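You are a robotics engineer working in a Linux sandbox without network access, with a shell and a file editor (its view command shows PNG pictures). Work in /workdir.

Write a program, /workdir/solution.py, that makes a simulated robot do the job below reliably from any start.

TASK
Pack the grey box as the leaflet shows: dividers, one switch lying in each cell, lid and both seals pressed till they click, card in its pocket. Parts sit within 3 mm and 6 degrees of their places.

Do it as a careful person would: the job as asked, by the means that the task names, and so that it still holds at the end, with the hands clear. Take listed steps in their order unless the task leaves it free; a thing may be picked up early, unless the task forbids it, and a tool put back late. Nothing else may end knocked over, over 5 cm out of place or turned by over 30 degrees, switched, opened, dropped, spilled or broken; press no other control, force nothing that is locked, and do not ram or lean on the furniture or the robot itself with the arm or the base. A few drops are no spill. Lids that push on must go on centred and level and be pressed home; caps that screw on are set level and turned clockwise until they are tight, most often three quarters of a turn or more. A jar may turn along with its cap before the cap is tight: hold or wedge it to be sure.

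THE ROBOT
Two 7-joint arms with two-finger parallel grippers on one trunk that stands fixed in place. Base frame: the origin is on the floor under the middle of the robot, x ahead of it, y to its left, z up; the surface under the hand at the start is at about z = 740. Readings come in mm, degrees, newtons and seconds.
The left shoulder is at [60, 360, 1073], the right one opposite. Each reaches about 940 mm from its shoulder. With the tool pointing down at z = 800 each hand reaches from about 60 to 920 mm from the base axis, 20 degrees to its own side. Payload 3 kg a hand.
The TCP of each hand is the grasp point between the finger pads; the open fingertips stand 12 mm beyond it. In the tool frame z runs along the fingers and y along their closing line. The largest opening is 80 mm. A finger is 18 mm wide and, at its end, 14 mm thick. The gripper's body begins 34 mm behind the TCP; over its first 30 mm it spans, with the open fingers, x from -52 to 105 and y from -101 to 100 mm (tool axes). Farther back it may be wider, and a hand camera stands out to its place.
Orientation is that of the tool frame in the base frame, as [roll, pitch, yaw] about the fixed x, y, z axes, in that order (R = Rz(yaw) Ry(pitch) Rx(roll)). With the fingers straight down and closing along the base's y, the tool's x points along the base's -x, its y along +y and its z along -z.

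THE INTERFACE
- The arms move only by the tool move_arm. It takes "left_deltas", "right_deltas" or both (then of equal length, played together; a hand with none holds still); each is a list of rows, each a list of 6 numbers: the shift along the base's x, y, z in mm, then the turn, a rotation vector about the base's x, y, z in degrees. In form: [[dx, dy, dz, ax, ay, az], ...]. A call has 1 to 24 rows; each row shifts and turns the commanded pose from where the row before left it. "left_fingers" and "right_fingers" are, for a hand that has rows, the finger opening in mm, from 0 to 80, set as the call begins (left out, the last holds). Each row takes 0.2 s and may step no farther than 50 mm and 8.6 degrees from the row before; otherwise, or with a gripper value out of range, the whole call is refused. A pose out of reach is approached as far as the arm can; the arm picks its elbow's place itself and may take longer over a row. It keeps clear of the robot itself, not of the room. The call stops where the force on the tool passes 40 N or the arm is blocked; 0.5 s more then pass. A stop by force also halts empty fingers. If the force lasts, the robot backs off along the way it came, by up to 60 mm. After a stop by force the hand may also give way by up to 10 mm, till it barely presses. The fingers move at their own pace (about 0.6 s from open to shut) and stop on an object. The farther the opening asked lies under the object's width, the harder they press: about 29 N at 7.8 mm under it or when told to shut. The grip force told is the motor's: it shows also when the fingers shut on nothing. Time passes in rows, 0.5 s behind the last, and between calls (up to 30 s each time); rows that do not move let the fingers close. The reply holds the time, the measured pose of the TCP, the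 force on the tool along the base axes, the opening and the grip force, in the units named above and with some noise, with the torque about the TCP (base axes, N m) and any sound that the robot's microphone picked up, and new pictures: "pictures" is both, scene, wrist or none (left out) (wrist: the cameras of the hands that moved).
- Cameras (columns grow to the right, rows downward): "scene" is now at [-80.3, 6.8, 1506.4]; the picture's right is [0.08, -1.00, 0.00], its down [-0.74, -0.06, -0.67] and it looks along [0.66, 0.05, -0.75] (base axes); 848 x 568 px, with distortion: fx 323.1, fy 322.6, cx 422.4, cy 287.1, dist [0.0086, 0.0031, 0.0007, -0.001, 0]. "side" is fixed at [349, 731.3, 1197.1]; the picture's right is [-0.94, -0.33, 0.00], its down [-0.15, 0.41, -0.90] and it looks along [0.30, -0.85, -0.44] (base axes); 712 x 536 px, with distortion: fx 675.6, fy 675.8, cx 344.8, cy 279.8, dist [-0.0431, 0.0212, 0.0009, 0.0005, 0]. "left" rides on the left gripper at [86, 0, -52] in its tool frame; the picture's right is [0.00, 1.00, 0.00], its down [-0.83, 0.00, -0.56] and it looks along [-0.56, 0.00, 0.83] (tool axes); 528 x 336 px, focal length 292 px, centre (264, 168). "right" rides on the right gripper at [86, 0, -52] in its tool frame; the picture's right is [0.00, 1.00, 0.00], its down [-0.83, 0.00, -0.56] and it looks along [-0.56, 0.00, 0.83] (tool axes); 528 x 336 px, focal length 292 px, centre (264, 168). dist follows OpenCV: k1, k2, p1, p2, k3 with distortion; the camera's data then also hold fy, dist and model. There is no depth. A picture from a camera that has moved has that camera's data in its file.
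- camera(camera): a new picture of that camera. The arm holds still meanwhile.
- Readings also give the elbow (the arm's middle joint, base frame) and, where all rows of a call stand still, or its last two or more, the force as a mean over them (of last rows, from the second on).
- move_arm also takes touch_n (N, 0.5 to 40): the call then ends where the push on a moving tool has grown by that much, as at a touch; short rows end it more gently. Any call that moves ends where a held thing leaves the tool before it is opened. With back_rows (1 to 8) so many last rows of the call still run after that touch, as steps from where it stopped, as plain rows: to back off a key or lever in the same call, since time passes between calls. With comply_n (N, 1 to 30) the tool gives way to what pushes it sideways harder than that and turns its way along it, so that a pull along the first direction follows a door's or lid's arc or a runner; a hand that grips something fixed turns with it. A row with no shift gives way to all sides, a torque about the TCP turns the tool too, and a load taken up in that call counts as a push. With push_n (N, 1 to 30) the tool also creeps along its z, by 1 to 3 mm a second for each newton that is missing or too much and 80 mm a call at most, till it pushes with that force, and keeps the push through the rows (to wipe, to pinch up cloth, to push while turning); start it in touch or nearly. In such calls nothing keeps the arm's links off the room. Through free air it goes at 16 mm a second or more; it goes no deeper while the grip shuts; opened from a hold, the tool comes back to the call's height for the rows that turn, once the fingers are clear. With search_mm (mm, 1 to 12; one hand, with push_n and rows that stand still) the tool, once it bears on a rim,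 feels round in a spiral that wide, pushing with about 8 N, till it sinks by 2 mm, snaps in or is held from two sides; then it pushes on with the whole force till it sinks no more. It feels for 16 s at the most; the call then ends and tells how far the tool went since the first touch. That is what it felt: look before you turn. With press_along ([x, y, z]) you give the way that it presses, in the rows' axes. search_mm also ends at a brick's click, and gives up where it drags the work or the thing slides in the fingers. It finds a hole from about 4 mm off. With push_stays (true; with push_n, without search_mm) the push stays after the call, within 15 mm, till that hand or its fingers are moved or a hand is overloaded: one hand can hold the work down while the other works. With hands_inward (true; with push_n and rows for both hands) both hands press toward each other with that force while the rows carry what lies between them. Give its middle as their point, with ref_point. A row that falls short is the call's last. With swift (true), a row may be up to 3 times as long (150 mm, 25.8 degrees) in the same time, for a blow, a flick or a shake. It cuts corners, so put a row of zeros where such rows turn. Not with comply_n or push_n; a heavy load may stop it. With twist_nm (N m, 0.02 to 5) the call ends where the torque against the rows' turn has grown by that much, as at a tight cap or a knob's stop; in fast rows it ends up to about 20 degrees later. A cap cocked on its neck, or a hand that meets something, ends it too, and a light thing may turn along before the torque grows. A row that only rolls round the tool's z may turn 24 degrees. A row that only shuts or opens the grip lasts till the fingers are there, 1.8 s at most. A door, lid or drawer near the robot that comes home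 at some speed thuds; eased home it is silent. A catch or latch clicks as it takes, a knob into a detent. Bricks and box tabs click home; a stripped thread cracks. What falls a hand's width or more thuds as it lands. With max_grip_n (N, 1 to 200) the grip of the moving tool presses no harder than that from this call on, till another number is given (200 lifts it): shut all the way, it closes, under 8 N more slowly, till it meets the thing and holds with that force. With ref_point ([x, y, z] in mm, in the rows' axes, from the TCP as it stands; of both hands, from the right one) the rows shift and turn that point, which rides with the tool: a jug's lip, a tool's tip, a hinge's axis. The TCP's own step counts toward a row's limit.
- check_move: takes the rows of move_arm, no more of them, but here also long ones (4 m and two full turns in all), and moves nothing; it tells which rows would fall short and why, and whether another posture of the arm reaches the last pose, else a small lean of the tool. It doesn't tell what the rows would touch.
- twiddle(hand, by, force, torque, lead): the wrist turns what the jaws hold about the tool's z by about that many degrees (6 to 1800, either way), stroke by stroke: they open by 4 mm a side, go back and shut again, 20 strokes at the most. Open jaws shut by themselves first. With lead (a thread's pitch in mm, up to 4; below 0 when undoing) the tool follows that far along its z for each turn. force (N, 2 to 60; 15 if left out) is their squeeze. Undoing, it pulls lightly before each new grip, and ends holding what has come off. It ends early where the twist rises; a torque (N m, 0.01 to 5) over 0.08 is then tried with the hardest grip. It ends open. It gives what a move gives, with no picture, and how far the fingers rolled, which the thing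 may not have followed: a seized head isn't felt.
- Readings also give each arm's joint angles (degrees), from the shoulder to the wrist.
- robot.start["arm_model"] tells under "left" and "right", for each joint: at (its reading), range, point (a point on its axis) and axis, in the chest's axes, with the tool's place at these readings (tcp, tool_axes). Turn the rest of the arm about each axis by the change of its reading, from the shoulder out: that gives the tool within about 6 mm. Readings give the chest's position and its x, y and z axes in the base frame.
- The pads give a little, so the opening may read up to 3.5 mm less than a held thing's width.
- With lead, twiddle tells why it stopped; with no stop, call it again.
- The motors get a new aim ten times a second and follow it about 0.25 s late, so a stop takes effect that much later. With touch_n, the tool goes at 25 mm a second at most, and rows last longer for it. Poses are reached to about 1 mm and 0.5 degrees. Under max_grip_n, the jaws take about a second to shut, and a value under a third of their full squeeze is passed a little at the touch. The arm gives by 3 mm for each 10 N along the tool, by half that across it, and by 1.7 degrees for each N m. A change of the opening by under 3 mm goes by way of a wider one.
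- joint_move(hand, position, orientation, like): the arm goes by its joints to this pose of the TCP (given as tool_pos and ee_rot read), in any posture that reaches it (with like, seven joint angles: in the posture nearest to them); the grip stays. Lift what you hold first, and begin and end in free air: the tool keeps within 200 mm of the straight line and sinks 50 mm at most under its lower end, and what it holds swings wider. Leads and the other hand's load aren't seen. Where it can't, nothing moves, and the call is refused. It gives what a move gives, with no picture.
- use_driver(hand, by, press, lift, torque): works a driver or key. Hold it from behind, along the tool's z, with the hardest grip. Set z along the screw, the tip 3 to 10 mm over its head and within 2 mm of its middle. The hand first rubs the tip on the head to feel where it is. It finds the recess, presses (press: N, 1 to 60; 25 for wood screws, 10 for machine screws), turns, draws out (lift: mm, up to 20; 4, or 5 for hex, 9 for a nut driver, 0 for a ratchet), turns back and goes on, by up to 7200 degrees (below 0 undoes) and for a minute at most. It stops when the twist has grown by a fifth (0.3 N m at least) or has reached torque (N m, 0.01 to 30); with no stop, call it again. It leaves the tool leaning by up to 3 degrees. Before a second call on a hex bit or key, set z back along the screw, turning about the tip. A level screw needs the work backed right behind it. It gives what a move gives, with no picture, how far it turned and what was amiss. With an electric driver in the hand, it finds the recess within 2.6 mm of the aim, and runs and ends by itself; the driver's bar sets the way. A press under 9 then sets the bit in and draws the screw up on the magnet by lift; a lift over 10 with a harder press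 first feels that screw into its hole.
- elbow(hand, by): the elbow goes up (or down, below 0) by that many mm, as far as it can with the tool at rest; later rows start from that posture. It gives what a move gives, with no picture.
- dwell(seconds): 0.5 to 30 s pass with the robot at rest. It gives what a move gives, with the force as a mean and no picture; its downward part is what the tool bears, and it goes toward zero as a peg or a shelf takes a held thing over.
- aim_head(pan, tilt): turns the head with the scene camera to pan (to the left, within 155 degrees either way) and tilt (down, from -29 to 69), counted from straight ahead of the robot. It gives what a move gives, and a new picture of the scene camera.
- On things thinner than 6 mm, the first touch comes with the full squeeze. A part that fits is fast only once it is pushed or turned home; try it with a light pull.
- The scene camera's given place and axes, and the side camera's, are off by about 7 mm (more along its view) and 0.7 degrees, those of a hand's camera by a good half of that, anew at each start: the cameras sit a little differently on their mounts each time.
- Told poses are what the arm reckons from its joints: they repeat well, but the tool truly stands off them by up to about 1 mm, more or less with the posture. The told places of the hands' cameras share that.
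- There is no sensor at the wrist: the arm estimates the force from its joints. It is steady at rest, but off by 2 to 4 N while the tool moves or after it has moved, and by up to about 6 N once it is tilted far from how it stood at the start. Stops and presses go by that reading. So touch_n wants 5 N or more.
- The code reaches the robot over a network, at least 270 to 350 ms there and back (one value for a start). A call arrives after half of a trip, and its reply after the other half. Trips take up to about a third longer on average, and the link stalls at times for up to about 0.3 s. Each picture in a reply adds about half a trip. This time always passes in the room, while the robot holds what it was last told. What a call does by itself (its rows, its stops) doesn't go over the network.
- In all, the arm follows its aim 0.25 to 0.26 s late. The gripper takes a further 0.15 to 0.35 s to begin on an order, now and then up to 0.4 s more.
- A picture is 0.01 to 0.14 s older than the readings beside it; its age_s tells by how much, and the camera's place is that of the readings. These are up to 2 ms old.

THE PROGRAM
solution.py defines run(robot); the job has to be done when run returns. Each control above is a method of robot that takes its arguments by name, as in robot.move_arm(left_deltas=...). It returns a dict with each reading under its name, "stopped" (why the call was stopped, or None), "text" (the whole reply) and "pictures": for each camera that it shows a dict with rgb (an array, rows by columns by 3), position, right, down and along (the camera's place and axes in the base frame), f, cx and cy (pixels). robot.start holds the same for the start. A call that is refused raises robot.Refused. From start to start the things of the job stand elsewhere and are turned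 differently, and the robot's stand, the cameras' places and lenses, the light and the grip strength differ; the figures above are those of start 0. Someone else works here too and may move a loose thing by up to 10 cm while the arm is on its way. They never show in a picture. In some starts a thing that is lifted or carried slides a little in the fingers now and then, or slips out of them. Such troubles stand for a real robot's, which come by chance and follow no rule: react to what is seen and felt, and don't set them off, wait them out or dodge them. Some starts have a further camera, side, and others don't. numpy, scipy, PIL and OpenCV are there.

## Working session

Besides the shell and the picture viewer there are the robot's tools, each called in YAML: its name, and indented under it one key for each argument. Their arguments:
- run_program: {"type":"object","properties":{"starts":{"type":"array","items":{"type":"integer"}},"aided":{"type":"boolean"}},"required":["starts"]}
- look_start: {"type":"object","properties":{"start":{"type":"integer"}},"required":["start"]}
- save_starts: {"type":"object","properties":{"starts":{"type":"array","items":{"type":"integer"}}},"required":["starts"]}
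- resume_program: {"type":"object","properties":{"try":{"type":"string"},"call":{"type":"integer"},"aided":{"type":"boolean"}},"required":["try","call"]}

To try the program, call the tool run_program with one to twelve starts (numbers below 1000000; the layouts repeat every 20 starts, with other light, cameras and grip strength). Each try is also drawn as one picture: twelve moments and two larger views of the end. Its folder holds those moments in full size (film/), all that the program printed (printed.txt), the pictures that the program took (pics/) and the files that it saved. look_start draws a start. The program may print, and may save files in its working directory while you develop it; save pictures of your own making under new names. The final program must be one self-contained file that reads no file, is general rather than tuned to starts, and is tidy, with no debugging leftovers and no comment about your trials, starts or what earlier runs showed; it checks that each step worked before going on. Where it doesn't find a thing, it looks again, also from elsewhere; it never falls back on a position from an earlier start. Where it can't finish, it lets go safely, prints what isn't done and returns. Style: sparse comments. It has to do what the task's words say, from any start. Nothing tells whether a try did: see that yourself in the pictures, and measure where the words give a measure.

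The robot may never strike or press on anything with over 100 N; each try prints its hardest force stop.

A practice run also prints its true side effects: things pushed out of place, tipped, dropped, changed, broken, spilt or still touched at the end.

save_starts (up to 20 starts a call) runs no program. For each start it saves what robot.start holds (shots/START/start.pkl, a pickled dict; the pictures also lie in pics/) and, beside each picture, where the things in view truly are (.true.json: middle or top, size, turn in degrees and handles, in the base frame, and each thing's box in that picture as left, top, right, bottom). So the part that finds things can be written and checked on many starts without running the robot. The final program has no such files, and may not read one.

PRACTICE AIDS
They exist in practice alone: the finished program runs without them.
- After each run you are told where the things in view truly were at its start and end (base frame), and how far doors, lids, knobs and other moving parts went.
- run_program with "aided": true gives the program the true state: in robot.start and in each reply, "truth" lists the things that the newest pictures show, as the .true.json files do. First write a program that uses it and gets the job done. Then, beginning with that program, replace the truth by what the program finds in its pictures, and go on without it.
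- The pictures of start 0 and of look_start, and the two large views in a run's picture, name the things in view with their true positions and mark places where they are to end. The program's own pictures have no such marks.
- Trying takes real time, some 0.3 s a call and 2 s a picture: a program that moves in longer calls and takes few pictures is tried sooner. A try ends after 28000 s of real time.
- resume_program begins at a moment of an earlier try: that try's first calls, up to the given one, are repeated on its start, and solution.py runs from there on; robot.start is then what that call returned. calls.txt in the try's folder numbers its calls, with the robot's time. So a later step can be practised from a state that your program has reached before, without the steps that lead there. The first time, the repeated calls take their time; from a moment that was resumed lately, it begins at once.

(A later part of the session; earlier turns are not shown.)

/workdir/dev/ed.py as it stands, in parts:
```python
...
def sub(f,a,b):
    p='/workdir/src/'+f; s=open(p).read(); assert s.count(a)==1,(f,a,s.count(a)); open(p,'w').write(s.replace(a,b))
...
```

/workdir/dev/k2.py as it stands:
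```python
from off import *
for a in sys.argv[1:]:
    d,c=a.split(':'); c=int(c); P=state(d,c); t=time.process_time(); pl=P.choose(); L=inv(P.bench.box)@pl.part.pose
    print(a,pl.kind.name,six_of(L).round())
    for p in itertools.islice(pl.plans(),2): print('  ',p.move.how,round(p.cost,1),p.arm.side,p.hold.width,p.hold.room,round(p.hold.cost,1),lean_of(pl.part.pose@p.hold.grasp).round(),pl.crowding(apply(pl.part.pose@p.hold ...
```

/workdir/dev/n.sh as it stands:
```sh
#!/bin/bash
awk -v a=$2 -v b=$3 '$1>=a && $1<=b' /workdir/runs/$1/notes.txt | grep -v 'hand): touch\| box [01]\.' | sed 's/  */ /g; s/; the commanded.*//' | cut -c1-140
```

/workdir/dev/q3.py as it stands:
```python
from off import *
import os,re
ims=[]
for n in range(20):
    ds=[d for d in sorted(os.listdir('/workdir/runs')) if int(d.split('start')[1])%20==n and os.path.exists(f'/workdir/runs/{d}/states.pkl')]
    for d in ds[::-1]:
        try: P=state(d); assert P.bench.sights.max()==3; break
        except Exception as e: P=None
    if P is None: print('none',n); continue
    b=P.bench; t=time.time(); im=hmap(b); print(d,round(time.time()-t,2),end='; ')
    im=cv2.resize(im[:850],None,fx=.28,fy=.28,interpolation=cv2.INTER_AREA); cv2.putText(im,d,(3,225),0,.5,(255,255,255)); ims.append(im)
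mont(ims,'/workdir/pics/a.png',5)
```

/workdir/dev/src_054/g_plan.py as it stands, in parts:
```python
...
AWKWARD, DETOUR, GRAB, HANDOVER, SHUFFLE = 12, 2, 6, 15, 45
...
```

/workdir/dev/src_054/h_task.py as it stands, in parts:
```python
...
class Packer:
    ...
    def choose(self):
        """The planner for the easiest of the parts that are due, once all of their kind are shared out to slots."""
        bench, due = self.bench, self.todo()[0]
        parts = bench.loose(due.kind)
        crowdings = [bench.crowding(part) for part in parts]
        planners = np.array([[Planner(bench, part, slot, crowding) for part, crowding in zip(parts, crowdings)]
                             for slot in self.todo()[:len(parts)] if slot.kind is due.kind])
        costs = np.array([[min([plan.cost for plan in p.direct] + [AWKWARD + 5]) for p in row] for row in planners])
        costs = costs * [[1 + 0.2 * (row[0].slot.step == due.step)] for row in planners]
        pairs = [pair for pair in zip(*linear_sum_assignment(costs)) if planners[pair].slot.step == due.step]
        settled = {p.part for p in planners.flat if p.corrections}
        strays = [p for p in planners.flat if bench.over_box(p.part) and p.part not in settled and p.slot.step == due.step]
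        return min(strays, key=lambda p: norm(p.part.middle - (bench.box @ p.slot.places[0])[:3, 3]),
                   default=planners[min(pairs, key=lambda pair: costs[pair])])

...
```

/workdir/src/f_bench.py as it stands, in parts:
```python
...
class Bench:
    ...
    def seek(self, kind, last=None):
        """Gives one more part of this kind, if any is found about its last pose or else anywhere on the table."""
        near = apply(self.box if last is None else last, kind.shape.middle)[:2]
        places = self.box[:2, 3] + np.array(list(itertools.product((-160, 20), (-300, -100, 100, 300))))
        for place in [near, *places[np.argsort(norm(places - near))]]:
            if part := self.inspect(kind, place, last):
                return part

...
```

View /workdir/pics/a.png

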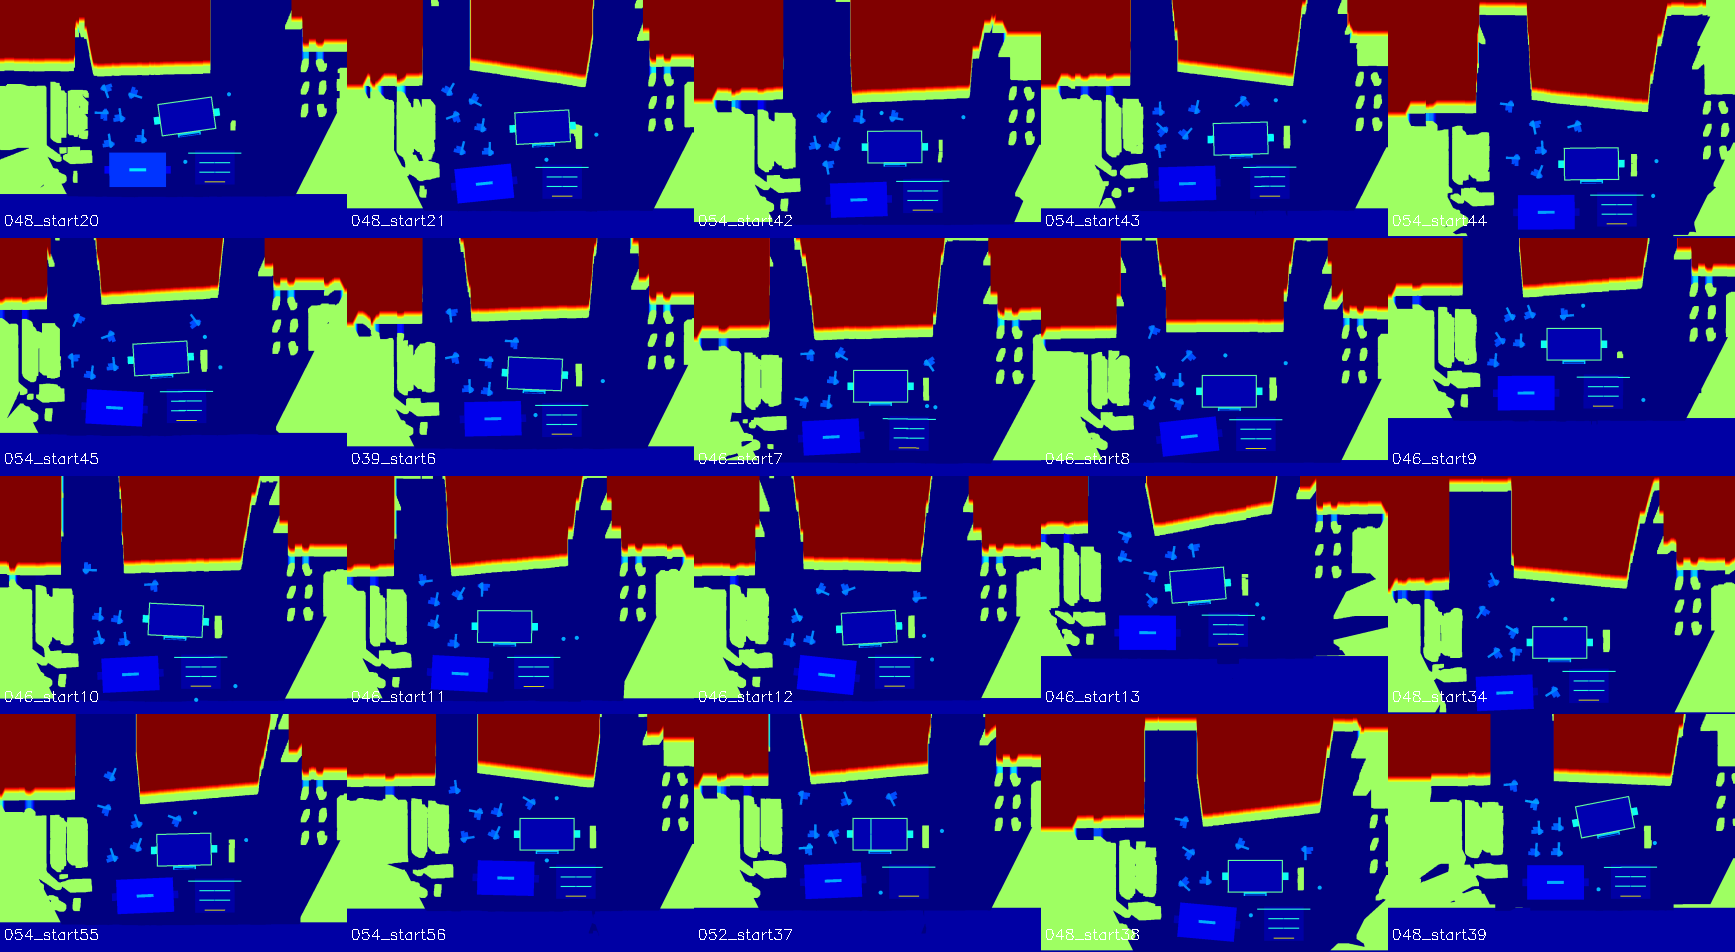

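```bash
cd /workdir/dev; python3 k2.py 054_start55:527; cd ..; dev/n.sh 054_start55 685 760 | grep -v box | head -20;  dev/n.sh 054_start45 184 242 | grep -v box | head -24
```

```text
054_start55:527 seal [  7. 116.   7.  19. -89.  19.]
   set down 52.7 right 25 10.0 3 [-1. -0. -0.] 0.0 [461.  10. 747.  21. -89.  20.] 8.1
   set down 55.0 left 25 10.0 3 [-1. -0. -0.] 0.0 [580. 144. 747. -50. -80. -50.] 8.1
685 TROUBLE a part slipped out of the fingers
691 locate [(0.27, 0.57, 124), (0.26, 0.53, 123), (0.23, 0.5, 125), (0.22, 0.53, 125)]
697 locate [(0.24, 0.62, 52), (0.23, 0.64, 36), (0.22, 0.59, 52), (0.19, 0.66, 55)]
701 locate [(-0.05, 0.0, 0), (-0.05, 0.0, 6), (-0.06, 0.0, 0), (-0.06, 0.0, 0)]
709 locate [(0.57, 0.82, 88), (0.56, 0.85, 88), (0.55, 0.84, 95), (0.53, 0.82, 94)]
718 locate [(-0.05, 0.0, 2), (-0.05, 0.0, 0), (-0.05, 0.0, 0), (-0.05, 0.0, 0)]
722 locate [(0.27, 0.62, 121), (0.27, 0.63, 120), (0.27, 0.63, 119), (0.26, 0.63, 118)]
726 locate [(-0.01, 0.1, 14), (-0.05, 0.0, 0), (-0.05, 0.0, 0), (-0.05, 0.0, 0)]
729 locate [(0.53, 0.82, 89), (0.53, 0.8, 93), (0.52, 0.82, 93), (0.5, 0.8, 91)]
731 UNWIND right [-0.7, -7.1, -23.5, 135.7, -3.7, 51.0, -21.6] [ 0.2 -0.2 0.2 0. 0.1 0. ]
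736 UNWIND left [-1.3, -7.2, -22.9, 136.0, -3.5, 50.6, -21.9] [-0.2 -0.4 -0.4 -0. -0.1 -0.2]
743 locate [(0.11, 0.49, 63), (0.11, 0.49, 65), (0.1, 0.48, 63), (0.09, 0.47, 65)]
184 TROUBLE a part slipped out of the fingers
187 locate [(0.9, 0.69, 382), (0.89, 0.69, 383), (0.7, 0.48, 394), (0.66, 0.46, 384)]
187 located switch 0.90 0.69 [-57.19 23.6 3.42 1.92 -0.06 -27.44]
187 PLAN switch pack 2.46 left [648.85 218.42 6.05] [ 0. 28.25 0. ] hold 7.40 0.00 0.00
189 track switch 0.87 158 [ 1.35 -1.96 0.06 0.01 0.11 -0.2 ]
193 grip 7.00 [-2.4 0.7 0.6]
195 MOVE pack 1.36 left [ 0. 28.25 4. 0. 0. 0. ]
197 SABOTAGE switch [-81.75 8.13 71.79]
200 TROUBLE a part slipped out of the fingers
203 locate [(0.75, 0.69, 434), (0.65, 0.58, 449), (0.52, 0.46, 404), (0.48, 0.4, 378)]
206 locate [(0.66, 0.63, 431), (0.57, 0.55, 423), (0.54, 0.46, 492), (0.48, 0.43, 464)]
209 locate [(0.71, 0.68, 438), (0.71, 0.68, 432), (0.51, 0.52, 429), (0.5, 0.41, 443)]
212 locate [(0.69, 0.65, 432), (0.53, 0.46, 498), (0.51, 0.45, 472), (0.48, 0.4, 361)]
216 locate [(0.4, 0.45, 385), (0.4, 0.44, 368), (0.4, 0.49, 310), (0.4, 0.42, 366)]
220 locate [(0.31, 0.3, 280), (0.29, 0.27, 378), (0.29, 0.27, 341), (0.29, 0.28, 354)]
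224 locate [(0.34, 0.32, 491), (0.31, 0.27, 513), (0.3, 0.28, 500), (0.28, 0.32, 105)]
226 UNWIND right [-0.5, -7.2, -24.1, 136.0, -3.7, 50.7, -22.2] [-0.2 -0.5 0.4 0.1 0. 0.2]
229 locate [(0.45, 0.39, 369), (0.44, 0.38, 415), (0.44, 0.37, 430), (0.41, 0.36, 410)]
232 locate [(0.5, 0.53, 208), (0.47, 0.48, 307), (0.46, 0.49, 272), (0.45, 0.45, 254)]
236 locate [(0.38, 0.38, 468), (0.36, 0.36, 477), (0.36, 0.35, 406), (0.35, 0.35, 430)]
239 locate [(0.63, 0.63, 140), (0.56, 0.56, 165), (0.55, 0.56, 154), (0.54, 0.55, 207)]
242 locate [(0.46, 0.39, 472), (0.42, 0.37, 457), (0.41, 0.34, 446), (0.38, 0.35, 467)]
242 PLAN switch pack 3.31 left [ 662.31 355.35 -176.93] [ 0. 28.25 0. ] hold 7.40 0.00 0.00
```

```bash
cd /workdir/dev; python3 - <<'E'
from ed import *
sub('f_bench.py',"itertools.product((-160, 20), (-300","itertools.product((-180, 0, 180), (-300")
sub('h_task.py',"""        costs = np.array([[min([plan.cost for plan in p.direct] + [AWKWARD + 5]) for p in row] for row in planners])
""","""        costs = np.array([[0 if p.corrections else min([plan.cost for plan in p.direct] + [AWKWARD + 5]) for p in row]
                          for row in planners])
""")
E
cd ..; ./build.sh dev/logger.py; cat dev/score.py
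```

```text
1895 solution.py
# score.py runprefix : end state (aided runs), moved things and slides from the logged truth
from off import *
def P(t): return shift(*t['centre'])@turn(z=t['yaw'])
for p in sorted(glob.glob(f'/workdir/runs/{sys.argv[1]}*')):
    LOG=pickle.load(open(p+'/log.pkl','rb'))[0]; T=[o.get('truth') for n,k,o in LOG]; print('==',p.split('/')[-1],len(LOG),'calls')
    N=open(p+'/notes.txt').read().split('\n'); print('  done',sum('DONE' in n for n in N),'clicks',sum('DONE' in n and 'True' in n for n in N),'detours',sum('PLAN' in n and 'False' in n for n in N))
    for tr in T[::-1]:
        sw=[t for t in tr or [] if 'finished' in t['name']]; bx=[t for t in tr or [] if 'grey' in t['name']]
        if len(sw)==6 and bx:
            B=P(bx[0])@shift(y=6); e=np.array([six_of(inv(B)@P(t))[[0,1,5]].tolist()+[t['tilt']] for t in sw]); e[:,0]=wrap(e[:,0],64.33); e[:,1]-=np.sign(e[:,1])*28.25
            print('  switches x',e[:,0].round(1),'y',e[:,1].round(1),'yaw',e[:,2].round(),'tilt',e[:,3].max()); break
    for side in ('left','right'):
        last=None
        for i,(n,k,o) in enumerate(LOG):
            if not o.get('truth') or f'{side}_opening' not in o: continue
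            if o[f'{side}_grip_force']>10 and o[f'{side}_opening']>0.3:
                r=R(); r.start=o; a=Arm(r,side); t=min(o['truth'],key=lambda t:norm(t['centre']-a.pose[:3,3])); rel=np.r_[apply(inv(a.pose),t['centre']),t.get('tilt',0)-norm(lean_of(a.pose))]
                if last is not None and last[0]==t['name'] and (norm((rel-last[1])[:3])>1.9 or abs(rel[3]-last[1][3])>2.5): print('  slide',i,t['name'],(rel-last[1]).round(1),'z',round(a.pose[2,3]-740),[x for x in k if 'deltas' not in x])
                last=(t['name'],rel)
            else: last=None
```

run_program:
  starts: [60,61,62,63,64,65,66,67,68,69,73,75]
  aided: true

```text
start 60: the program ran to its end; ended at 647 s after 312 calls; force stops 0; side effects: none; picture: runs/055_start60/film.png
truly, at the start (base frame, mm): grey returnable box middle [678.0, -48.0, 760.0], turned -82.0 degrees; short divider middle [519.0, -148.0, 759.0], turned -90.0 degrees; short divider middle [485.0, -148.0, 759.0], turned -90.0 degrees; long divider middle [553.0, -148.0, 759.0], turned -90.0 degrees; finished switch middle [596.0, 233.0, 751.0], turned 8.0 degrees; finished switch middle [613.0, 116.0, 751.0], turned -4.0 degrees; finished switch middle [688.0, 195.0, 751.0], turned 8.0 degrees; finished switch middle [763.0, 133.0, 751.0], turned -108.0 degrees; finished switch middle [774.0, 236.0, 751.0], turned -161.0 degrees; finished switch middle [690.0, 257.0, 751.0], turned 89.0 degrees; pink kanban card middle [450.0, -148.0, 768.0], turned -90.0 degrees; yellow box lid middle [490.0, 132.0, 753.0], turned -90.0 degrees; red push seal middle [521.0, -42.0, 752.0], turned -18.0 degrees; red push seal middle [762.0, -198.0, 752.0], turned 172.0 degrees; long cream post middle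 [532.0, 410.0, 787.0], turned -90.0 degrees; white glide track middle [688.0, 323.0, 759.0], turned -90.0 degrees
truly, at the end (base frame, mm): grey returnable box middle [679.0, -47.0, 760.0], turned -81.0 degrees; short divider middle [680.0, -14.0, 760.0], turned -171.0 degrees; short divider middle [690.0, -77.0, 760.0], turned -171.0 degrees; long divider middle [685.0, -46.0, 760.0], turned -81.0 degrees; finished switch middle [712.0, -42.0, 755.0], turned -80.0 degrees; finished switch middle [723.0, -104.0, 755.0], turned -77.0 degrees; finished switch middle [701.0, 23.0, 755.0], turned -80.0 degrees; finished switch middle [657.0, -50.0, 755.0], turned -81.0 degrees; finished switch middle [647.0, 13.0, 755.0], turned -80.0 degrees; finished switch middle [667.0, -114.0, 755.0], turned -81.0 degrees; pink kanban card middle [621.0, -56.0, 769.0], turned -81.0 degrees; yellow box lid middle [685.0, -46.0, 786.0], turned -81.0 degrees; red push seal middle [667.0, 63.0, 778.0], turned -40.0 degrees; red push seal middle [702.0, -154.0, 778.0], turned -178.0 degrees; green sign middle [456.0, 560.0, 766.0], turned -90.0 degrees; short blue post middle [532.0, 648.0, 775.0], turned -90.0 degrees
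truly, parts that move: first cover tip slides from 0 (shut) to 4 (open) mm: 0 at the start, 0 to 0 on the way, 0 at the end

cpu 45 s, calls 313

start 61: the program ran to its end; ended at 737 s after 338 calls; force stops 0; side effects: none; picture: runs/055_start61/film.png
truly, at the start (base frame, mm): grey returnable box middle [640.0, -78.0, 760.0], turned -87.0 degrees; short divider middle [469.0, -148.0, 759.0], turned -90.0 degrees; short divider middle [435.0, -148.0, 759.0], turned -90.0 degrees; long divider middle [503.0, -148.0, 759.0], turned -90.0 degrees; finished switch middle [573.0, 214.0, 751.0], turned -14.0 degrees; finished switch middle [569.0, 117.0, 751.0], turned -1.0 degrees; finished switch middle [784.0, 256.0, 751.0], turned -28.0 degrees; finished switch middle [653.0, 141.0, 751.0], turned -9.0 degrees; finished switch middle [679.0, 241.0, 751.0], turned 110.0 degrees; finished switch middle [739.0, 159.0, 751.0], turned -117.0 degrees; pink kanban card middle [400.0, -148.0, 768.0], turned -90.0 degrees; yellow box lid middle [444.0, 130.0, 753.0], turned -84.0 degrees; red push seal middle [619.0, -270.0, 752.0], turned -5.0 degrees; red push seal middle [529.0, -92.0, 752.0], turned -40.0 degrees; small yellow bin middle [488.0, 328.0, 761.0], turned 3.0 degrees; long cream post middle [482.0, 410.0, 787.0], turned -90.0 degrees
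truly, at the end (base frame, mm): grey returnable box middle [642.0, -77.0, 760.0], turned -86.0 degrees; short divider middle [650.0, -109.0, 760.0], turned -176.0 degrees; short divider middle [646.0, -45.0, 760.0], turned -176.0 degrees; long divider middle [647.0, -77.0, 760.0], turned -86.0 degrees; finished switch middle [673.0, -11.0, 755.0], turned -86.0 degrees; finished switch middle [680.0, -139.0, 755.0], turned -86.0 degrees; finished switch middle [677.0, -75.0, 755.0], turned -86.0 degrees; finished switch middle [615.0, -16.0, 755.0], turned -87.0 degrees; finished switch middle [623.0, -144.0, 755.0], turned -86.0 degrees; finished switch middle [620.0, -79.0, 755.0], turned -86.0 degrees; pink kanban card middle [583.0, -82.0, 769.0], turned -86.0 degrees; yellow box lid middle [647.0, -77.0, 786.0], turned -86.0 degrees; red push seal middle [654.0, -187.0, 778.0], turned -151.0 degrees; red push seal middle [640.0, 33.0, 778.0], turned -67.0 degrees; short blue post middle [482.0, 648.0, 775.0], turned -90.0 degrees; short blue post middle [482.0, 472.0, 775.0], turned -90.0 degrees
truly, parts that move: first cover tip slides from 0 (shut) to 4 (open) mm: 0 at the start, 0 to 0 on the way, 0 at the end; second cover tip slides from 0 (shut) to 4 (open) mm: 0 at the start, 0 to 0 on the way, 0 at the end
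96 a switch is not where it was
cpu 71 s, calls 339

start 62: the program ran to its end; ended at 684 s after 317 calls; force stops 0; side effects: none; picture: runs/055_start62/film.png
truly, at the start (base frame, mm): grey returnable box middle [568.0, -97.0, 760.0], turned -90.0 degrees; short divider middle [419.0, -198.0, 759.0], turned -90.0 degrees; short divider middle [385.0, -198.0, 759.0], turned -90.0 degrees; long divider middle [453.0, -198.0, 759.0], turned -90.0 degrees; finished switch middle [503.0, 137.0, 751.0], turned -170.0 degrees; finished switch middle [683.0, -105.0, 751.0], turned -100.0 degrees; finished switch middle [590.0, 189.0, 751.0], turned 12.0 degrees; finished switch middle [588.0, 114.0, 751.0], turned -18.0 degrees; finished switch middle [688.0, 152.0, 751.0], turned -39.0 degrees; finished switch middle [683.0, 27.0, 751.0], turned -4.0 degrees; pink kanban card middle [350.0, -198.0, 768.0], turned -90.0 degrees; yellow box lid middle [386.0, 31.0, 753.0], turned -88.0 degrees; red push seal middle [695.0, -51.0, 752.0], turned -55.0 degrees; red push seal middle [681.0, -343.0, 752.0], turned -98.0 degrees; white glide track middle [588.0, 273.0, 759.0], turned -90.0 degrees; small yellow bin middle [438.0, 278.0, 761.0], turned 3.0 degrees
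truly, at the end (base frame, mm): grey returnable box middle [567.0, -95.0, 760.0], turned -89.0 degrees; short divider middle [574.0, -127.0, 760.0], turned -179.0 degrees; short divider middle [573.0, -63.0, 760.0], turned 1.0 degrees; long divider middle [573.0, -95.0, 760.0], turned -89.0 degrees; finished switch middle [602.0, -94.0, 755.0], turned -88.0 degrees; finished switch middle [603.0, -158.0, 755.0], turned -87.0 degrees; finished switch middle [601.0, -30.0, 755.0], turned -88.0 degrees; finished switch middle [545.0, -95.0, 755.0], turned -89.0 degrees; finished switch middle [545.0, -31.0, 755.0], turned -89.0 degrees; finished switch middle [546.0, -159.0, 755.0], turned -89.0 degrees; pink kanban card middle [509.0, -96.0, 769.0], turned -89.0 degrees; yellow box lid middle [573.0, -95.0, 786.0], turned -89.0 degrees; red push seal middle [575.0, -205.0, 778.0], turned -24.0 degrees; red push seal middle [571.0, 15.0, 778.0], turned 76.0 degrees; short blue post middle [432.0, 598.0, 775.0], turned -90.0 degrees; first cover tip middle [590.0, -578.0, 758.0], slid to 0.0 (shut 0.0, open 4.0)
truly, parts that move: first cover tip slides from 0 (shut) to 4 (open) mm: 0 at the start, 0 to 0 on the way, 0 at the end; second cover tip slides from 0 (shut) to 4 (open) mm: 0 at the start, 0 to 0 on the way, 0 at the end; sixth cover tip slides from 0 (shut) to 4 (open) mm: 0 at the start, 0 to 0 on the way, 0 at the end

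cpu 54 s, calls 318

start 63: the program ran to its end; ended at 619 s after 301 calls; force stops 0; side effects: none; picture: runs/055_start63/film.png
truly, at the start (base frame, mm): grey returnable box middle [600.0, -94.0, 760.0], turned -88.0 degrees; short divider middle [469.0, -198.0, 759.0], turned -90.0 degrees; short divider middle [435.0, -198.0, 759.0], turned -90.0 degrees; long divider middle [503.0, -198.0, 759.0], turned -90.0 degrees; finished switch middle [562.0, 192.0, 751.0], turned -172.0 degrees; finished switch middle [731.0, -98.0, 751.0], turned 129.0 degrees; finished switch middle [640.0, 192.0, 751.0], turned 48.0 degrees; finished switch middle [628.0, 100.0, 751.0], turned -41.0 degrees; finished switch middle [713.0, 200.0, 751.0], turned 2.0 degrees; finished switch middle [720.0, 68.0, 751.0], turned -11.0 degrees; pink kanban card middle [400.0, -198.0, 768.0], turned -90.0 degrees; yellow box lid middle [445.0, 96.0, 753.0], turned -88.0 degrees; red push seal middle [742.0, -220.0, 752.0], turned -177.0 degrees; red push seal middle [666.0, -322.0, 752.0], turned -85.0 degrees; white glide track middle [638.0, 273.0, 759.0], turned -90.0 degrees; small yellow bin middle [488.0, 278.0, 761.0], turned 3.0 degrees
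truly, at the end (base frame, mm): grey returnable box middle [599.0, -92.0, 760.0], turned -89.0 degrees; short divider middle [604.0, -60.0, 760.0], turned -179.0 degrees; short divider middle [605.0, -124.0, 760.0], turned -179.0 degrees; long divider middle [604.0, -92.0, 760.0], turned -89.0 degrees; finished switch middle [632.0, -27.0, 755.0], turned -88.0 degrees; finished switch middle [634.0, -156.0, 755.0], turned -89.0 degrees; finished switch middle [577.0, -92.0, 755.0], turned -88.0 degrees; finished switch middle [633.0, -91.0, 755.0], turned -89.0 degrees; finished switch middle [576.0, -28.0, 755.0], turned -89.0 degrees; finished switch middle [578.0, -157.0, 755.0], turned -88.0 degrees; pink kanban card middle [540.0, -93.0, 769.0], turned -89.0 degrees; yellow box lid middle [605.0, -92.0, 786.0], turned -89.0 degrees; red push seal middle [607.0, -202.0, 778.0], turned -176.0 degrees; red push seal middle [602.0, 18.0, 778.0], turned -54.0 degrees; short blue post middle [482.0, 598.0, 775.0], turned -90.0 degrees; steel pipe clip middle [478.0, 482.0, 753.0], turned -82.0 degrees
truly, parts that move: first cover tip slides from 0 (shut) to 4 (open) mm: 0 at the start, 0 to 0 on the way, 0 at the end; second cover tip slides from 0 (shut) to 4 (open) mm: 0 at the start, 0 to 0 on the way, 0 at the end

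cpu 43 s, calls 302

start 64: the program ran to its end; ended at 681 s after 335 calls; force stops 0; side effects: none; picture: runs/055_start64/film.png
truly, at the start (base frame, mm): grey returnable box middle [509.0, -107.0, 760.0], turned -89.0 degrees; short divider middle [369.0, -198.0, 759.0], turned -90.0 degrees; short divider middle [335.0, -198.0, 759.0], turned -90.0 degrees; long divider middle [403.0, -198.0, 759.0], turned -90.0 degrees; finished switch middle [645.0, 93.0, 751.0], turned -169.0 degrees; finished switch middle [488.0, 83.0, 751.0], turned -22.0 degrees; finished switch middle [529.0, 173.0, 751.0], turned 87.0 degrees; finished switch middle [572.0, 74.0, 751.0], turned 3.0 degrees; finished switch middle [720.0, 196.0, 751.0], turned 83.0 degrees; finished switch middle [645.0, -47.0, 751.0], turned 105.0 degrees; pink kanban card middle [300.0, -198.0, 768.0], turned -90.0 degrees; yellow box lid middle [341.0, 54.0, 753.0], turned -90.0 degrees; red push seal middle [400.0, -327.0, 752.0], turned 22.0 degrees; red push seal middle [525.0, -339.0, 752.0], turned 35.0 degrees; white glide track middle [538.0, 273.0, 759.0], turned -90.0 degrees; second cover tip middle [540.0, -514.0, 758.0], slid to 0.0 (shut 0.0, open 4.0)
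truly, at the end (base frame, mm): grey returnable box middle [507.0, -107.0, 760.0], turned -89.0 degrees; short divider middle [513.0, -76.0, 760.0], turned 1.0 degrees; short divider middle [513.0, -139.0, 760.0], turned 1.0 degrees; long divider middle [513.0, -108.0, 760.0], turned -89.0 degrees; finished switch middle [541.0, -107.0, 755.0], turned -89.0 degrees; finished switch middle [486.0, -171.0, 755.0], turned -89.0 degrees; finished switch middle [485.0, -107.0, 755.0], turned -89.0 degrees; finished switch middle [540.0, -44.0, 755.0], turned -90.0 degrees; finished switch middle [485.0, -43.0, 755.0], turned -90.0 degrees; finished switch middle [542.0, -171.0, 755.0], turned -89.0 degrees; pink kanban card middle [449.0, -107.0, 769.0], turned -89.0 degrees; yellow box lid middle [513.0, -107.0, 786.0], turned -89.0 degrees; red push seal middle [514.0, -217.0, 778.0], turned 142.0 degrees; red push seal middle [512.0, 3.0, 778.0], turned 65.0 degrees; first cover tip middle [540.0, -578.0, 758.0], slid to 0.0 (shut 0.0, open 4.0); second cover tip middle [540.0, -514.0, 758.0], slid to 0.0 (shut 0.0, open 4.0)
truly, parts that move: second cover tip slides from 0 (shut) to 4 (open) mm: 0 at the start, 0 to 0 on the way, 0 at the end; fourth cover tip slides from 0 (shut) to 4 (open) mm: 0 at the start, 0 to 0 on the way, 0 at the end; first cover tip slides from 0 (shut) to 4 (open) mm: 0 at the start, 0 to 0 on the way, 0 at the end
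98 the fingers missed a switch
cpu 60 s, calls 336

start 65: the program ran to its end; ended at 795 s after 364 calls; force stops 0; side effects: none; picture: runs/055_start65/film.png
truly, at the start (base frame, mm): grey returnable box middle [664.0, 45.0, 760.0], turned -87.0 degrees; short divider middle [519.0, -48.0, 759.0], turned -90.0 degrees; short divider middle [485.0, -48.0, 759.0], turned -90.0 degrees; long divider middle [553.0, -48.0, 759.0], turned -90.0 degrees; finished switch middle [622.0, 294.0, 751.0], turned -8.0 degrees; finished switch middle [651.0, 216.0, 751.0], turned 5.0 degrees; finished switch middle [662.0, 356.0, 751.0], turned -177.0 degrees; finished switch middle [803.0, 343.0, 751.0], turned 156.0 degrees; finished switch middle [745.0, 231.0, 751.0], turned 111.0 degrees; finished switch middle [804.0, -74.0, 751.0], turned 36.0 degrees; pink kanban card middle [450.0, -48.0, 768.0], turned -90.0 degrees; yellow box lid middle [495.0, 209.0, 753.0], turned -93.0 degrees; red push seal middle [638.0, -169.0, 752.0], turned -135.0 degrees; red push seal middle [747.0, -114.0, 752.0], turned -158.0 degrees; small yellow bin middle [538.0, 428.0, 761.0], turned 3.0 degrees; white glide track middle [688.0, 423.0, 759.0], turned -90.0 degrees
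truly, at the end (base frame, mm): grey returnable box middle [661.0, 45.0, 760.0], turned -87.0 degrees; short divider middle [665.0, 77.0, 760.0], turned 3.0 degrees; short divider middle [668.0, 13.0, 760.0], turned -177.0 degrees; long divider middle [666.0, 45.0, 760.0], turned -87.0 degrees; finished switch middle [690.0, 111.0, 755.0], turned -87.0 degrees; finished switch middle [694.0, 47.0, 755.0], turned -86.0 degrees; finished switch middle [698.0, -18.0, 755.0], turned -86.0 degrees; finished switch middle [641.0, -21.0, 755.0], turned -87.0 degrees; finished switch middle [639.0, 43.0, 755.0], turned -87.0 degrees; finished switch middle [634.0, 108.0, 755.0], turned -86.0 degrees; pink kanban card middle [602.0, 41.0, 769.0], turned -87.0 degrees; yellow box lid middle [666.0, 45.0, 786.0], turned -87.0 degrees; red push seal middle [672.0, -65.0, 778.0], turned 18.0 degrees; red push seal middle [660.0, 155.0, 778.0], turned -155.0 degrees; long cream post middle [532.0, 510.0, 787.0], turned -90.0 degrees; short blue post middle [532.0, 572.0, 775.0], turned -90.0 degrees
truly, parts that move: first cover tip slides from 0 (shut) to 4 (open) mm: 0 at the start, 0 to 0 on the way, 0 at the end; second cover tip slides from 0 (shut) to 4 (open) mm: 0 at the start, 0 to 0 on the way, 0 at the end
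235 the fingers missed a switch
cpu 80 s, calls 365

start 66: the program ran to its end; ended at 656 s after 310 calls; force stops 0; side effects: none; picture: runs/055_start66/film.png
truly, at the start (base frame, mm): grey returnable box middle [609.0, -51.0, 760.0], turned -92.0 degrees; short divider middle [469.0, -148.0, 759.0], turned -90.0 degrees; short divider middle [435.0, -148.0, 759.0], turned -90.0 degrees; long divider middle [503.0, -148.0, 759.0], turned -90.0 degrees; finished switch middle [571.0, 188.0, 751.0], turned 1.0 degrees; finished switch middle [562.0, 118.0, 751.0], turned -7.0 degrees; finished switch middle [658.0, 124.0, 751.0], turned 85.0 degrees; finished switch middle [823.0, 245.0, 751.0], turned -174.0 degrees; finished switch middle [669.0, 243.0, 751.0], turned 101.0 degrees; finished switch middle [725.0, 31.0, 751.0], turned 86.0 degrees; pink kanban card middle [400.0, -148.0, 768.0], turned -90.0 degrees; yellow box lid middle [455.0, 99.0, 753.0], turned -89.0 degrees; red push seal middle [468.0, -53.0, 752.0], turned 36.0 degrees; red push seal middle [589.0, -294.0, 752.0], turned 140.0 degrees; white glide track middle [638.0, 323.0, 759.0], turned -90.0 degrees; small yellow bin middle [488.0, 328.0, 761.0], turned 3.0 degrees
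truly, at the end (base frame, mm): grey returnable box middle [608.0, -51.0, 760.0], turned -93.0 degrees; short divider middle [612.0, -83.0, 760.0], turned 177.0 degrees; short divider middle [616.0, -19.0, 760.0], turned 177.0 degrees; long divider middle [614.0, -51.0, 760.0], turned -93.0 degrees; finished switch middle [645.0, 13.0, 755.0], turned -92.0 degrees; finished switch middle [642.0, -53.0, 755.0], turned -93.0 degrees; finished switch middle [639.0, -116.0, 755.0], turned -93.0 degrees; finished switch middle [589.0, 15.0, 755.0], turned -92.0 degrees; finished switch middle [583.0, -114.0, 755.0], turned -91.0 degrees; finished switch middle [586.0, -49.0, 755.0], turned -93.0 degrees; pink kanban card middle [550.0, -48.0, 769.0], turned -93.0 degrees; yellow box lid middle [614.0, -51.0, 786.0], turned -93.0 degrees; red push seal middle [619.0, 59.0, 778.0], turned 64.0 degrees; red push seal middle [609.0, -161.0, 778.0], turned -72.0 degrees; short blue post middle [482.0, 648.0, 775.0], turned -90.0 degrees; short blue post middle [482.0, 472.0, 775.0], turned -90.0 degrees
truly, parts that move: first cover tip slides from 0 (shut) to 4 (open) mm: 0 at the start, 0 to 0 on the way, 0 at the end; second cover tip slides from 0 (shut) to 4 (open) mm: 0 at the start, 0 to 0 on the way, 0 at the end

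cpu 46 s, calls 311

start 67: the program ran to its end; ended at 769 s after 340 calls; force stops 0; side effects: none; picture: runs/055_start67/film.png
truly, at the start (base frame, mm): grey returnable box middle [564.0, -46.0, 760.0], turned -90.0 degrees; short divider middle [419.0, -148.0, 759.0], turned -90.0 degrees; short divider middle [385.0, -148.0, 759.0], turned -90.0 degrees; long divider middle [453.0, -148.0, 759.0], turned -90.0 degrees; finished switch middle [516.0, 237.0, 751.0], turned 79.0 degrees; finished switch middle [512.0, 147.0, 751.0], turned -7.0 degrees; finished switch middle [597.0, 122.0, 751.0], turned -3.0 degrees; finished switch middle [679.0, 91.0, 751.0], turned -119.0 degrees; finished switch middle [681.0, 215.0, 751.0], turned 92.0 degrees; finished switch middle [650.0, -225.0, 751.0], turned -144.0 degrees; pink kanban card middle [350.0, -148.0, 768.0], turned -90.0 degrees; yellow box lid middle [386.0, 127.0, 753.0], turned -86.0 degrees; red push seal middle [496.0, -242.0, 752.0], turned -112.0 degrees; red push seal middle [499.0, -212.0, 752.0], turned -99.0 degrees; white glide track middle [588.0, 323.0, 759.0], turned -90.0 degrees; leaflet middle [831.0, -18.0, 873.0], turned -88.0 degrees
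truly, at the end (base frame, mm): grey returnable box middle [561.0, -43.0, 760.0], turned -91.0 degrees; short divider middle [567.0, -76.0, 760.0], turned 179.0 degrees; short divider middle [568.0, -12.0, 760.0], turned -1.0 degrees; long divider middle [567.0, -43.0, 760.0], turned -91.0 degrees; finished switch middle [594.0, -108.0, 755.0], turned -90.0 degrees; finished switch middle [596.0, 20.0, 755.0], turned -90.0 degrees; finished switch middle [595.0, -44.0, 755.0], turned -90.0 degrees; finished switch middle [539.0, 20.0, 755.0], turned -91.0 degrees; finished switch middle [538.0, -43.0, 755.0], turned -91.0 degrees; finished switch middle [537.0, -108.0, 755.0], turned -91.0 degrees; pink kanban card middle [503.0, -42.0, 769.0], turned -91.0 degrees; yellow box lid middle [567.0, -43.0, 786.0], turned -91.0 degrees; red push seal middle [568.0, 67.0, 778.0], turned -112.0 degrees; red push seal middle [565.0, -153.0, 778.0], turned -70.0 degrees; short blue post middle [432.0, 472.0, 775.0], turned -90.0 degrees; short blue post middle [432.0, 648.0, 775.0], turned -90.0 degrees
truly, parts that move: first cover tip slides from 0 (shut) to 4 (open) mm: 0 at the start, 0 to 0 on the way, 0 at the end; second cover tip slides from 0 (shut) to 4 (open) mm: 0 at the start, 0 to 0 on the way, 0 at the end
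212 the fingers missed a switch
cpu 61 s, calls 341

start 68: the program ran to its end; ended at 693 s after 320 calls; force stops 0; side effects: none; picture: runs/055_start68/film.png
truly, at the start (base frame, mm): grey returnable box middle [546.0, -53.0, 760.0], turned -90.0 degrees; short divider middle [419.0, -148.0, 759.0], turned -90.0 degrees; short divider middle [385.0, -148.0, 759.0], turned -90.0 degrees; long divider middle [453.0, -148.0, 759.0], turned -90.0 degrees; finished switch middle [514.0, 227.0, 751.0], turned -24.0 degrees; finished switch middle [618.0, 204.0, 751.0], turned 28.0 degrees; finished switch middle [762.0, 220.0, 751.0], turned 160.0 degrees; finished switch middle [593.0, 130.0, 751.0], turned 1.0 degrees; finished switch middle [510.0, 137.0, 751.0], turned 71.0 degrees; finished switch middle [673.0, 96.0, 751.0], turned 134.0 degrees; pink kanban card middle [350.0, -148.0, 768.0], turned -90.0 degrees; yellow box lid middle [391.0, 90.0, 753.0], turned -84.0 degrees; red push seal middle [680.0, -38.0, 752.0], turned -139.0 degrees; red push seal middle [652.0, -254.0, 752.0], turned 122.0 degrees; white glide track middle [588.0, 323.0, 759.0], turned -90.0 degrees; grey pipe rail middle [586.0, 400.0, 760.0], turned 0.0 degrees
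truly, at the end (base frame, mm): grey returnable box middle [546.0, -54.0, 760.0], turned -90.0 degrees; short divider middle [553.0, -86.0, 760.0], turned -180.0 degrees; short divider middle [552.0, -22.0, 760.0], turned 0.0 degrees; long divider middle [552.0, -54.0, 760.0], turned -90.0 degrees; finished switch middle [580.0, -53.0, 755.0], turned -89.0 degrees; finished switch middle [580.0, 10.0, 755.0], turned -88.0 degrees; finished switch middle [525.0, 10.0, 755.0], turned -89.0 degrees; finished switch middle [580.0, -118.0, 755.0], turned -90.0 degrees; finished switch middle [524.0, -54.0, 755.0], turned -90.0 degrees; finished switch middle [524.0, -120.0, 755.0], turned -89.0 degrees; pink kanban card middle [488.0, -54.0, 769.0], turned -90.0 degrees; yellow box lid middle [552.0, -54.0, 786.0], turned -90.0 degrees; red push seal middle [552.0, 56.0, 778.0], turned -107.0 degrees; red push seal middle [553.0, -164.0, 778.0], turned 152.0 degrees; short blue post middle [432.0, 472.0, 775.0], turned -90.0 degrees; short blue post middle [432.0, 648.0, 775.0], turned -90.0 degrees
truly, parts that move: first cover tip slides from 0 (shut) to 4 (open) mm: 0 at the start, 0 to 0 on the way, 0 at the end; second cover tip slides from 0 (shut) to 4 (open) mm: 0 at the start, 0 to 0 on the way, 0 at the end
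224 the fingers missed a lid
cpu 59 s, calls 321

start 69: the program ran to its end; ended at 817 s after 361 calls; force stops 0; side effects: none; picture: runs/055_start69/film.png
truly, at the start (base frame, mm): grey returnable box middle [714.0, -46.0, 760.0], turned -90.0 degrees; short divider middle [569.0, -148.0, 759.0], turned -90.0 degrees; short divider middle [535.0, -148.0, 759.0], turned -90.0 degrees; long divider middle [603.0, -148.0, 759.0], turned -90.0 degrees; finished switch middle [664.0, 241.0, 751.0], turned -6.0 degrees; finished switch middle [833.0, 119.0, 751.0], turned 20.0 degrees; finished switch middle [825.0, 193.0, 751.0], turned 25.0 degrees; finished switch middle [739.0, 224.0, 751.0], turned 33.0 degrees; finished switch middle [732.0, 153.0, 751.0], turned -2.0 degrees; finished switch middle [827.0, -17.0, 751.0], turned -85.0 degrees; pink kanban card middle [500.0, -148.0, 768.0], turned -90.0 degrees; yellow box lid middle [544.0, 126.0, 753.0], turned -89.0 degrees; red push seal middle [522.0, -291.0, 752.0], turned -174.0 degrees; red push seal middle [857.0, -75.0, 752.0], turned 116.0 degrees; white glide track middle [738.0, 323.0, 759.0], turned -90.0 degrees; small yellow bin middle [588.0, 328.0, 761.0], turned 3.0 degrees
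truly, at the end (base frame, mm): grey returnable box middle [714.0, -45.0, 760.0], turned -89.0 degrees; short divider middle [720.0, -13.0, 760.0], turned -179.0 degrees; short divider middle [721.0, -78.0, 760.0], turned -179.0 degrees; long divider middle [720.0, -46.0, 760.0], turned -89.0 degrees; finished switch middle [748.0, 20.0, 755.0], turned -89.0 degrees; finished switch middle [750.0, -109.0, 755.0], turned -88.0 degrees; finished switch middle [693.0, -109.0, 755.0], turned -88.0 degrees; finished switch middle [689.0, 18.0, 755.0], turned -89.0 degrees; finished switch middle [692.0, -45.0, 755.0], turned -89.0 degrees; finished switch middle [748.0, -46.0, 755.0], turned -88.0 degrees; pink kanban card middle [656.0, -47.0, 769.0], turned -89.0 degrees; yellow box lid middle [720.0, -45.0, 786.0], turned -89.0 degrees; red push seal middle [722.0, -155.0, 778.0], turned -144.0 degrees; red push seal middle [718.0, 65.0, 778.0], turned 116.0 degrees; green sign middle [506.0, 560.0, 766.0], turned -90.0 degrees; short blue post middle [582.0, 472.0, 775.0], turned -90.0 degrees
truly, parts that move: first cover tip slides from 0 (shut) to 4 (open) mm: 0 at the start, 0 to 0 on the way, 0 at the end; second cover tip slides from 0 (shut) to 4 (open) mm: 0 at the start, 0 to 0 on the way, 0 at the end
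74 a part slipped out of the fingers; 111 a part slipped out of the fingers; 151 a switch is not where it was
cpu 96 s, calls 362

start 73: the program ran to its end; ended at 639 s after 315 calls; force stops 0; side effects: none; picture: runs/055_start73/film.png
truly, at the start (base frame, mm): grey returnable box middle [704.0, 59.0, 760.0], turned -85.0 degrees; short divider middle [569.0, -48.0, 759.0], turned -90.0 degrees; short divider middle [535.0, -48.0, 759.0], turned -90.0 degrees; long divider middle [603.0, -48.0, 759.0], turned -90.0 degrees; finished switch middle [657.0, 232.0, 751.0], turned 48.0 degrees; finished switch middle [833.0, 73.0, 751.0], turned -171.0 degrees; finished switch middle [743.0, 230.0, 751.0], turned 79.0 degrees; finished switch middle [808.0, 319.0, 751.0], turned -105.0 degrees; finished switch middle [886.0, 323.0, 751.0], turned 67.0 degrees; finished switch middle [825.0, 153.0, 751.0], turned -9.0 degrees; pink kanban card middle [500.0, -48.0, 768.0], turned -90.0 degrees; yellow box lid middle [538.0, 237.0, 753.0], turned -89.0 degrees; red push seal middle [641.0, -152.0, 752.0], turned -19.0 degrees; red push seal middle [592.0, -173.0, 752.0], turned -76.0 degrees; steel pipe clip middle [510.0, 428.0, 753.0], turned -97.0 degrees; small yellow bin middle [588.0, 428.0, 761.0], turned 3.0 degrees
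truly, at the end (base frame, mm): grey returnable box middle [701.0, 60.0, 760.0], turned -85.0 degrees; short divider middle [704.0, 92.0, 760.0], turned 5.0 degrees; short divider middle [709.0, 28.0, 760.0], turned 5.0 degrees; long divider middle [706.0, 60.0, 760.0], turned -85.0 degrees; finished switch middle [735.0, 62.0, 755.0], turned -84.0 degrees; finished switch middle [673.0, 121.0, 755.0], turned -85.0 degrees; finished switch middle [677.0, 58.0, 755.0], turned -85.0 degrees; finished switch middle [730.0, 126.0, 755.0], turned -86.0 degrees; finished switch middle [682.0, -7.0, 755.0], turned -85.0 degrees; finished switch middle [740.0, -2.0, 755.0], turned -85.0 degrees; pink kanban card middle [642.0, 55.0, 769.0], turned -85.0 degrees; yellow box lid middle [707.0, 60.0, 786.0], turned -85.0 degrees; red push seal middle [715.0, -49.0, 778.0], turned 16.0 degrees; red push seal middle [698.0, 170.0, 778.0], turned -42.0 degrees; long cream post middle [582.0, 510.0, 787.0], turned -90.0 degrees; short blue post middle [582.0, 572.0, 775.0], turned -90.0 degrees
truly, parts that move: first cover tip slides from 0 (shut) to 4 (open) mm: 0 at the start, 0 to 0 on the way, 0 at the end; second cover tip slides from 0 (shut) to 4 (open) mm: 0 at the start, 0 to 0 on the way, 0 at the end

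cpu 50 s, calls 316

start 75: the program ran to its end; ended at 684 s after 332 calls; force stops 0; side effects: none; picture: runs/055_start75/film.png
truly, at the start (base frame, mm): grey returnable box middle [609.0, -39.0, 760.0], turned -88.0 degrees; short divider middle [469.0, -148.0, 759.0], turned -90.0 degrees; short divider middle [435.0, -148.0, 759.0], turned -90.0 degrees; long divider middle [503.0, -148.0, 759.0], turned -90.0 degrees; finished switch middle [595.0, 221.0, 751.0], turned 19.0 degrees; finished switch middle [887.0, 221.0, 751.0], turned -24.0 degrees; finished switch middle [634.0, 128.0, 751.0], turned -20.0 degrees; finished switch middle [722.0, -3.0, 751.0], turned 69.0 degrees; finished switch middle [761.0, 248.0, 751.0], turned 74.0 degrees; finished switch middle [716.0, 134.0, 751.0], turned 19.0 degrees; pink kanban card middle [400.0, -148.0, 768.0], turned -90.0 degrees; yellow box lid middle [451.0, 100.0, 753.0], turned -87.0 degrees; red push seal middle [746.0, -78.0, 752.0], turned -49.0 degrees; red push seal middle [649.0, -261.0, 752.0], turned -176.0 degrees; small yellow bin middle [488.0, 328.0, 761.0], turned 3.0 degrees; steel pipe clip middle [410.0, 328.0, 753.0], turned -97.0 degrees
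truly, at the end (base frame, mm): grey returnable box middle [608.0, -37.0, 760.0], turned -88.0 degrees; short divider middle [613.0, -5.0, 760.0], turned -178.0 degrees; short divider middle [615.0, -69.0, 760.0], turned -178.0 degrees; long divider middle [614.0, -37.0, 760.0], turned -88.0 degrees; finished switch middle [642.0, -36.0, 755.0], turned -88.0 degrees; finished switch middle [589.0, -102.0, 755.0], turned -85.0 degrees; finished switch middle [640.0, 29.0, 755.0], turned -88.0 degrees; finished switch middle [586.0, -38.0, 755.0], turned -88.0 degrees; finished switch middle [583.0, 26.0, 755.0], turned -88.0 degrees; finished switch middle [644.0, -100.0, 755.0], turned -88.0 degrees; pink kanban card middle [550.0, -39.0, 769.0], turned -88.0 degrees; yellow box lid middle [614.0, -37.0, 786.0], turned -88.0 degrees; red push seal middle [617.0, -147.0, 778.0], turned -18.0 degrees; red push seal middle [611.0, 73.0, 778.0], turned 155.0 degrees; short blue post middle [482.0, 472.0, 775.0], turned -90.0 degrees; short blue post middle [482.0, 648.0, 775.0], turned -90.0 degrees
truly, parts that move: first cover tip slides from 0 (shut) to 4 (open) mm: 0 at the start, 0 to 0 on the way, 0 at the end

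cpu 61 s, calls 333
```

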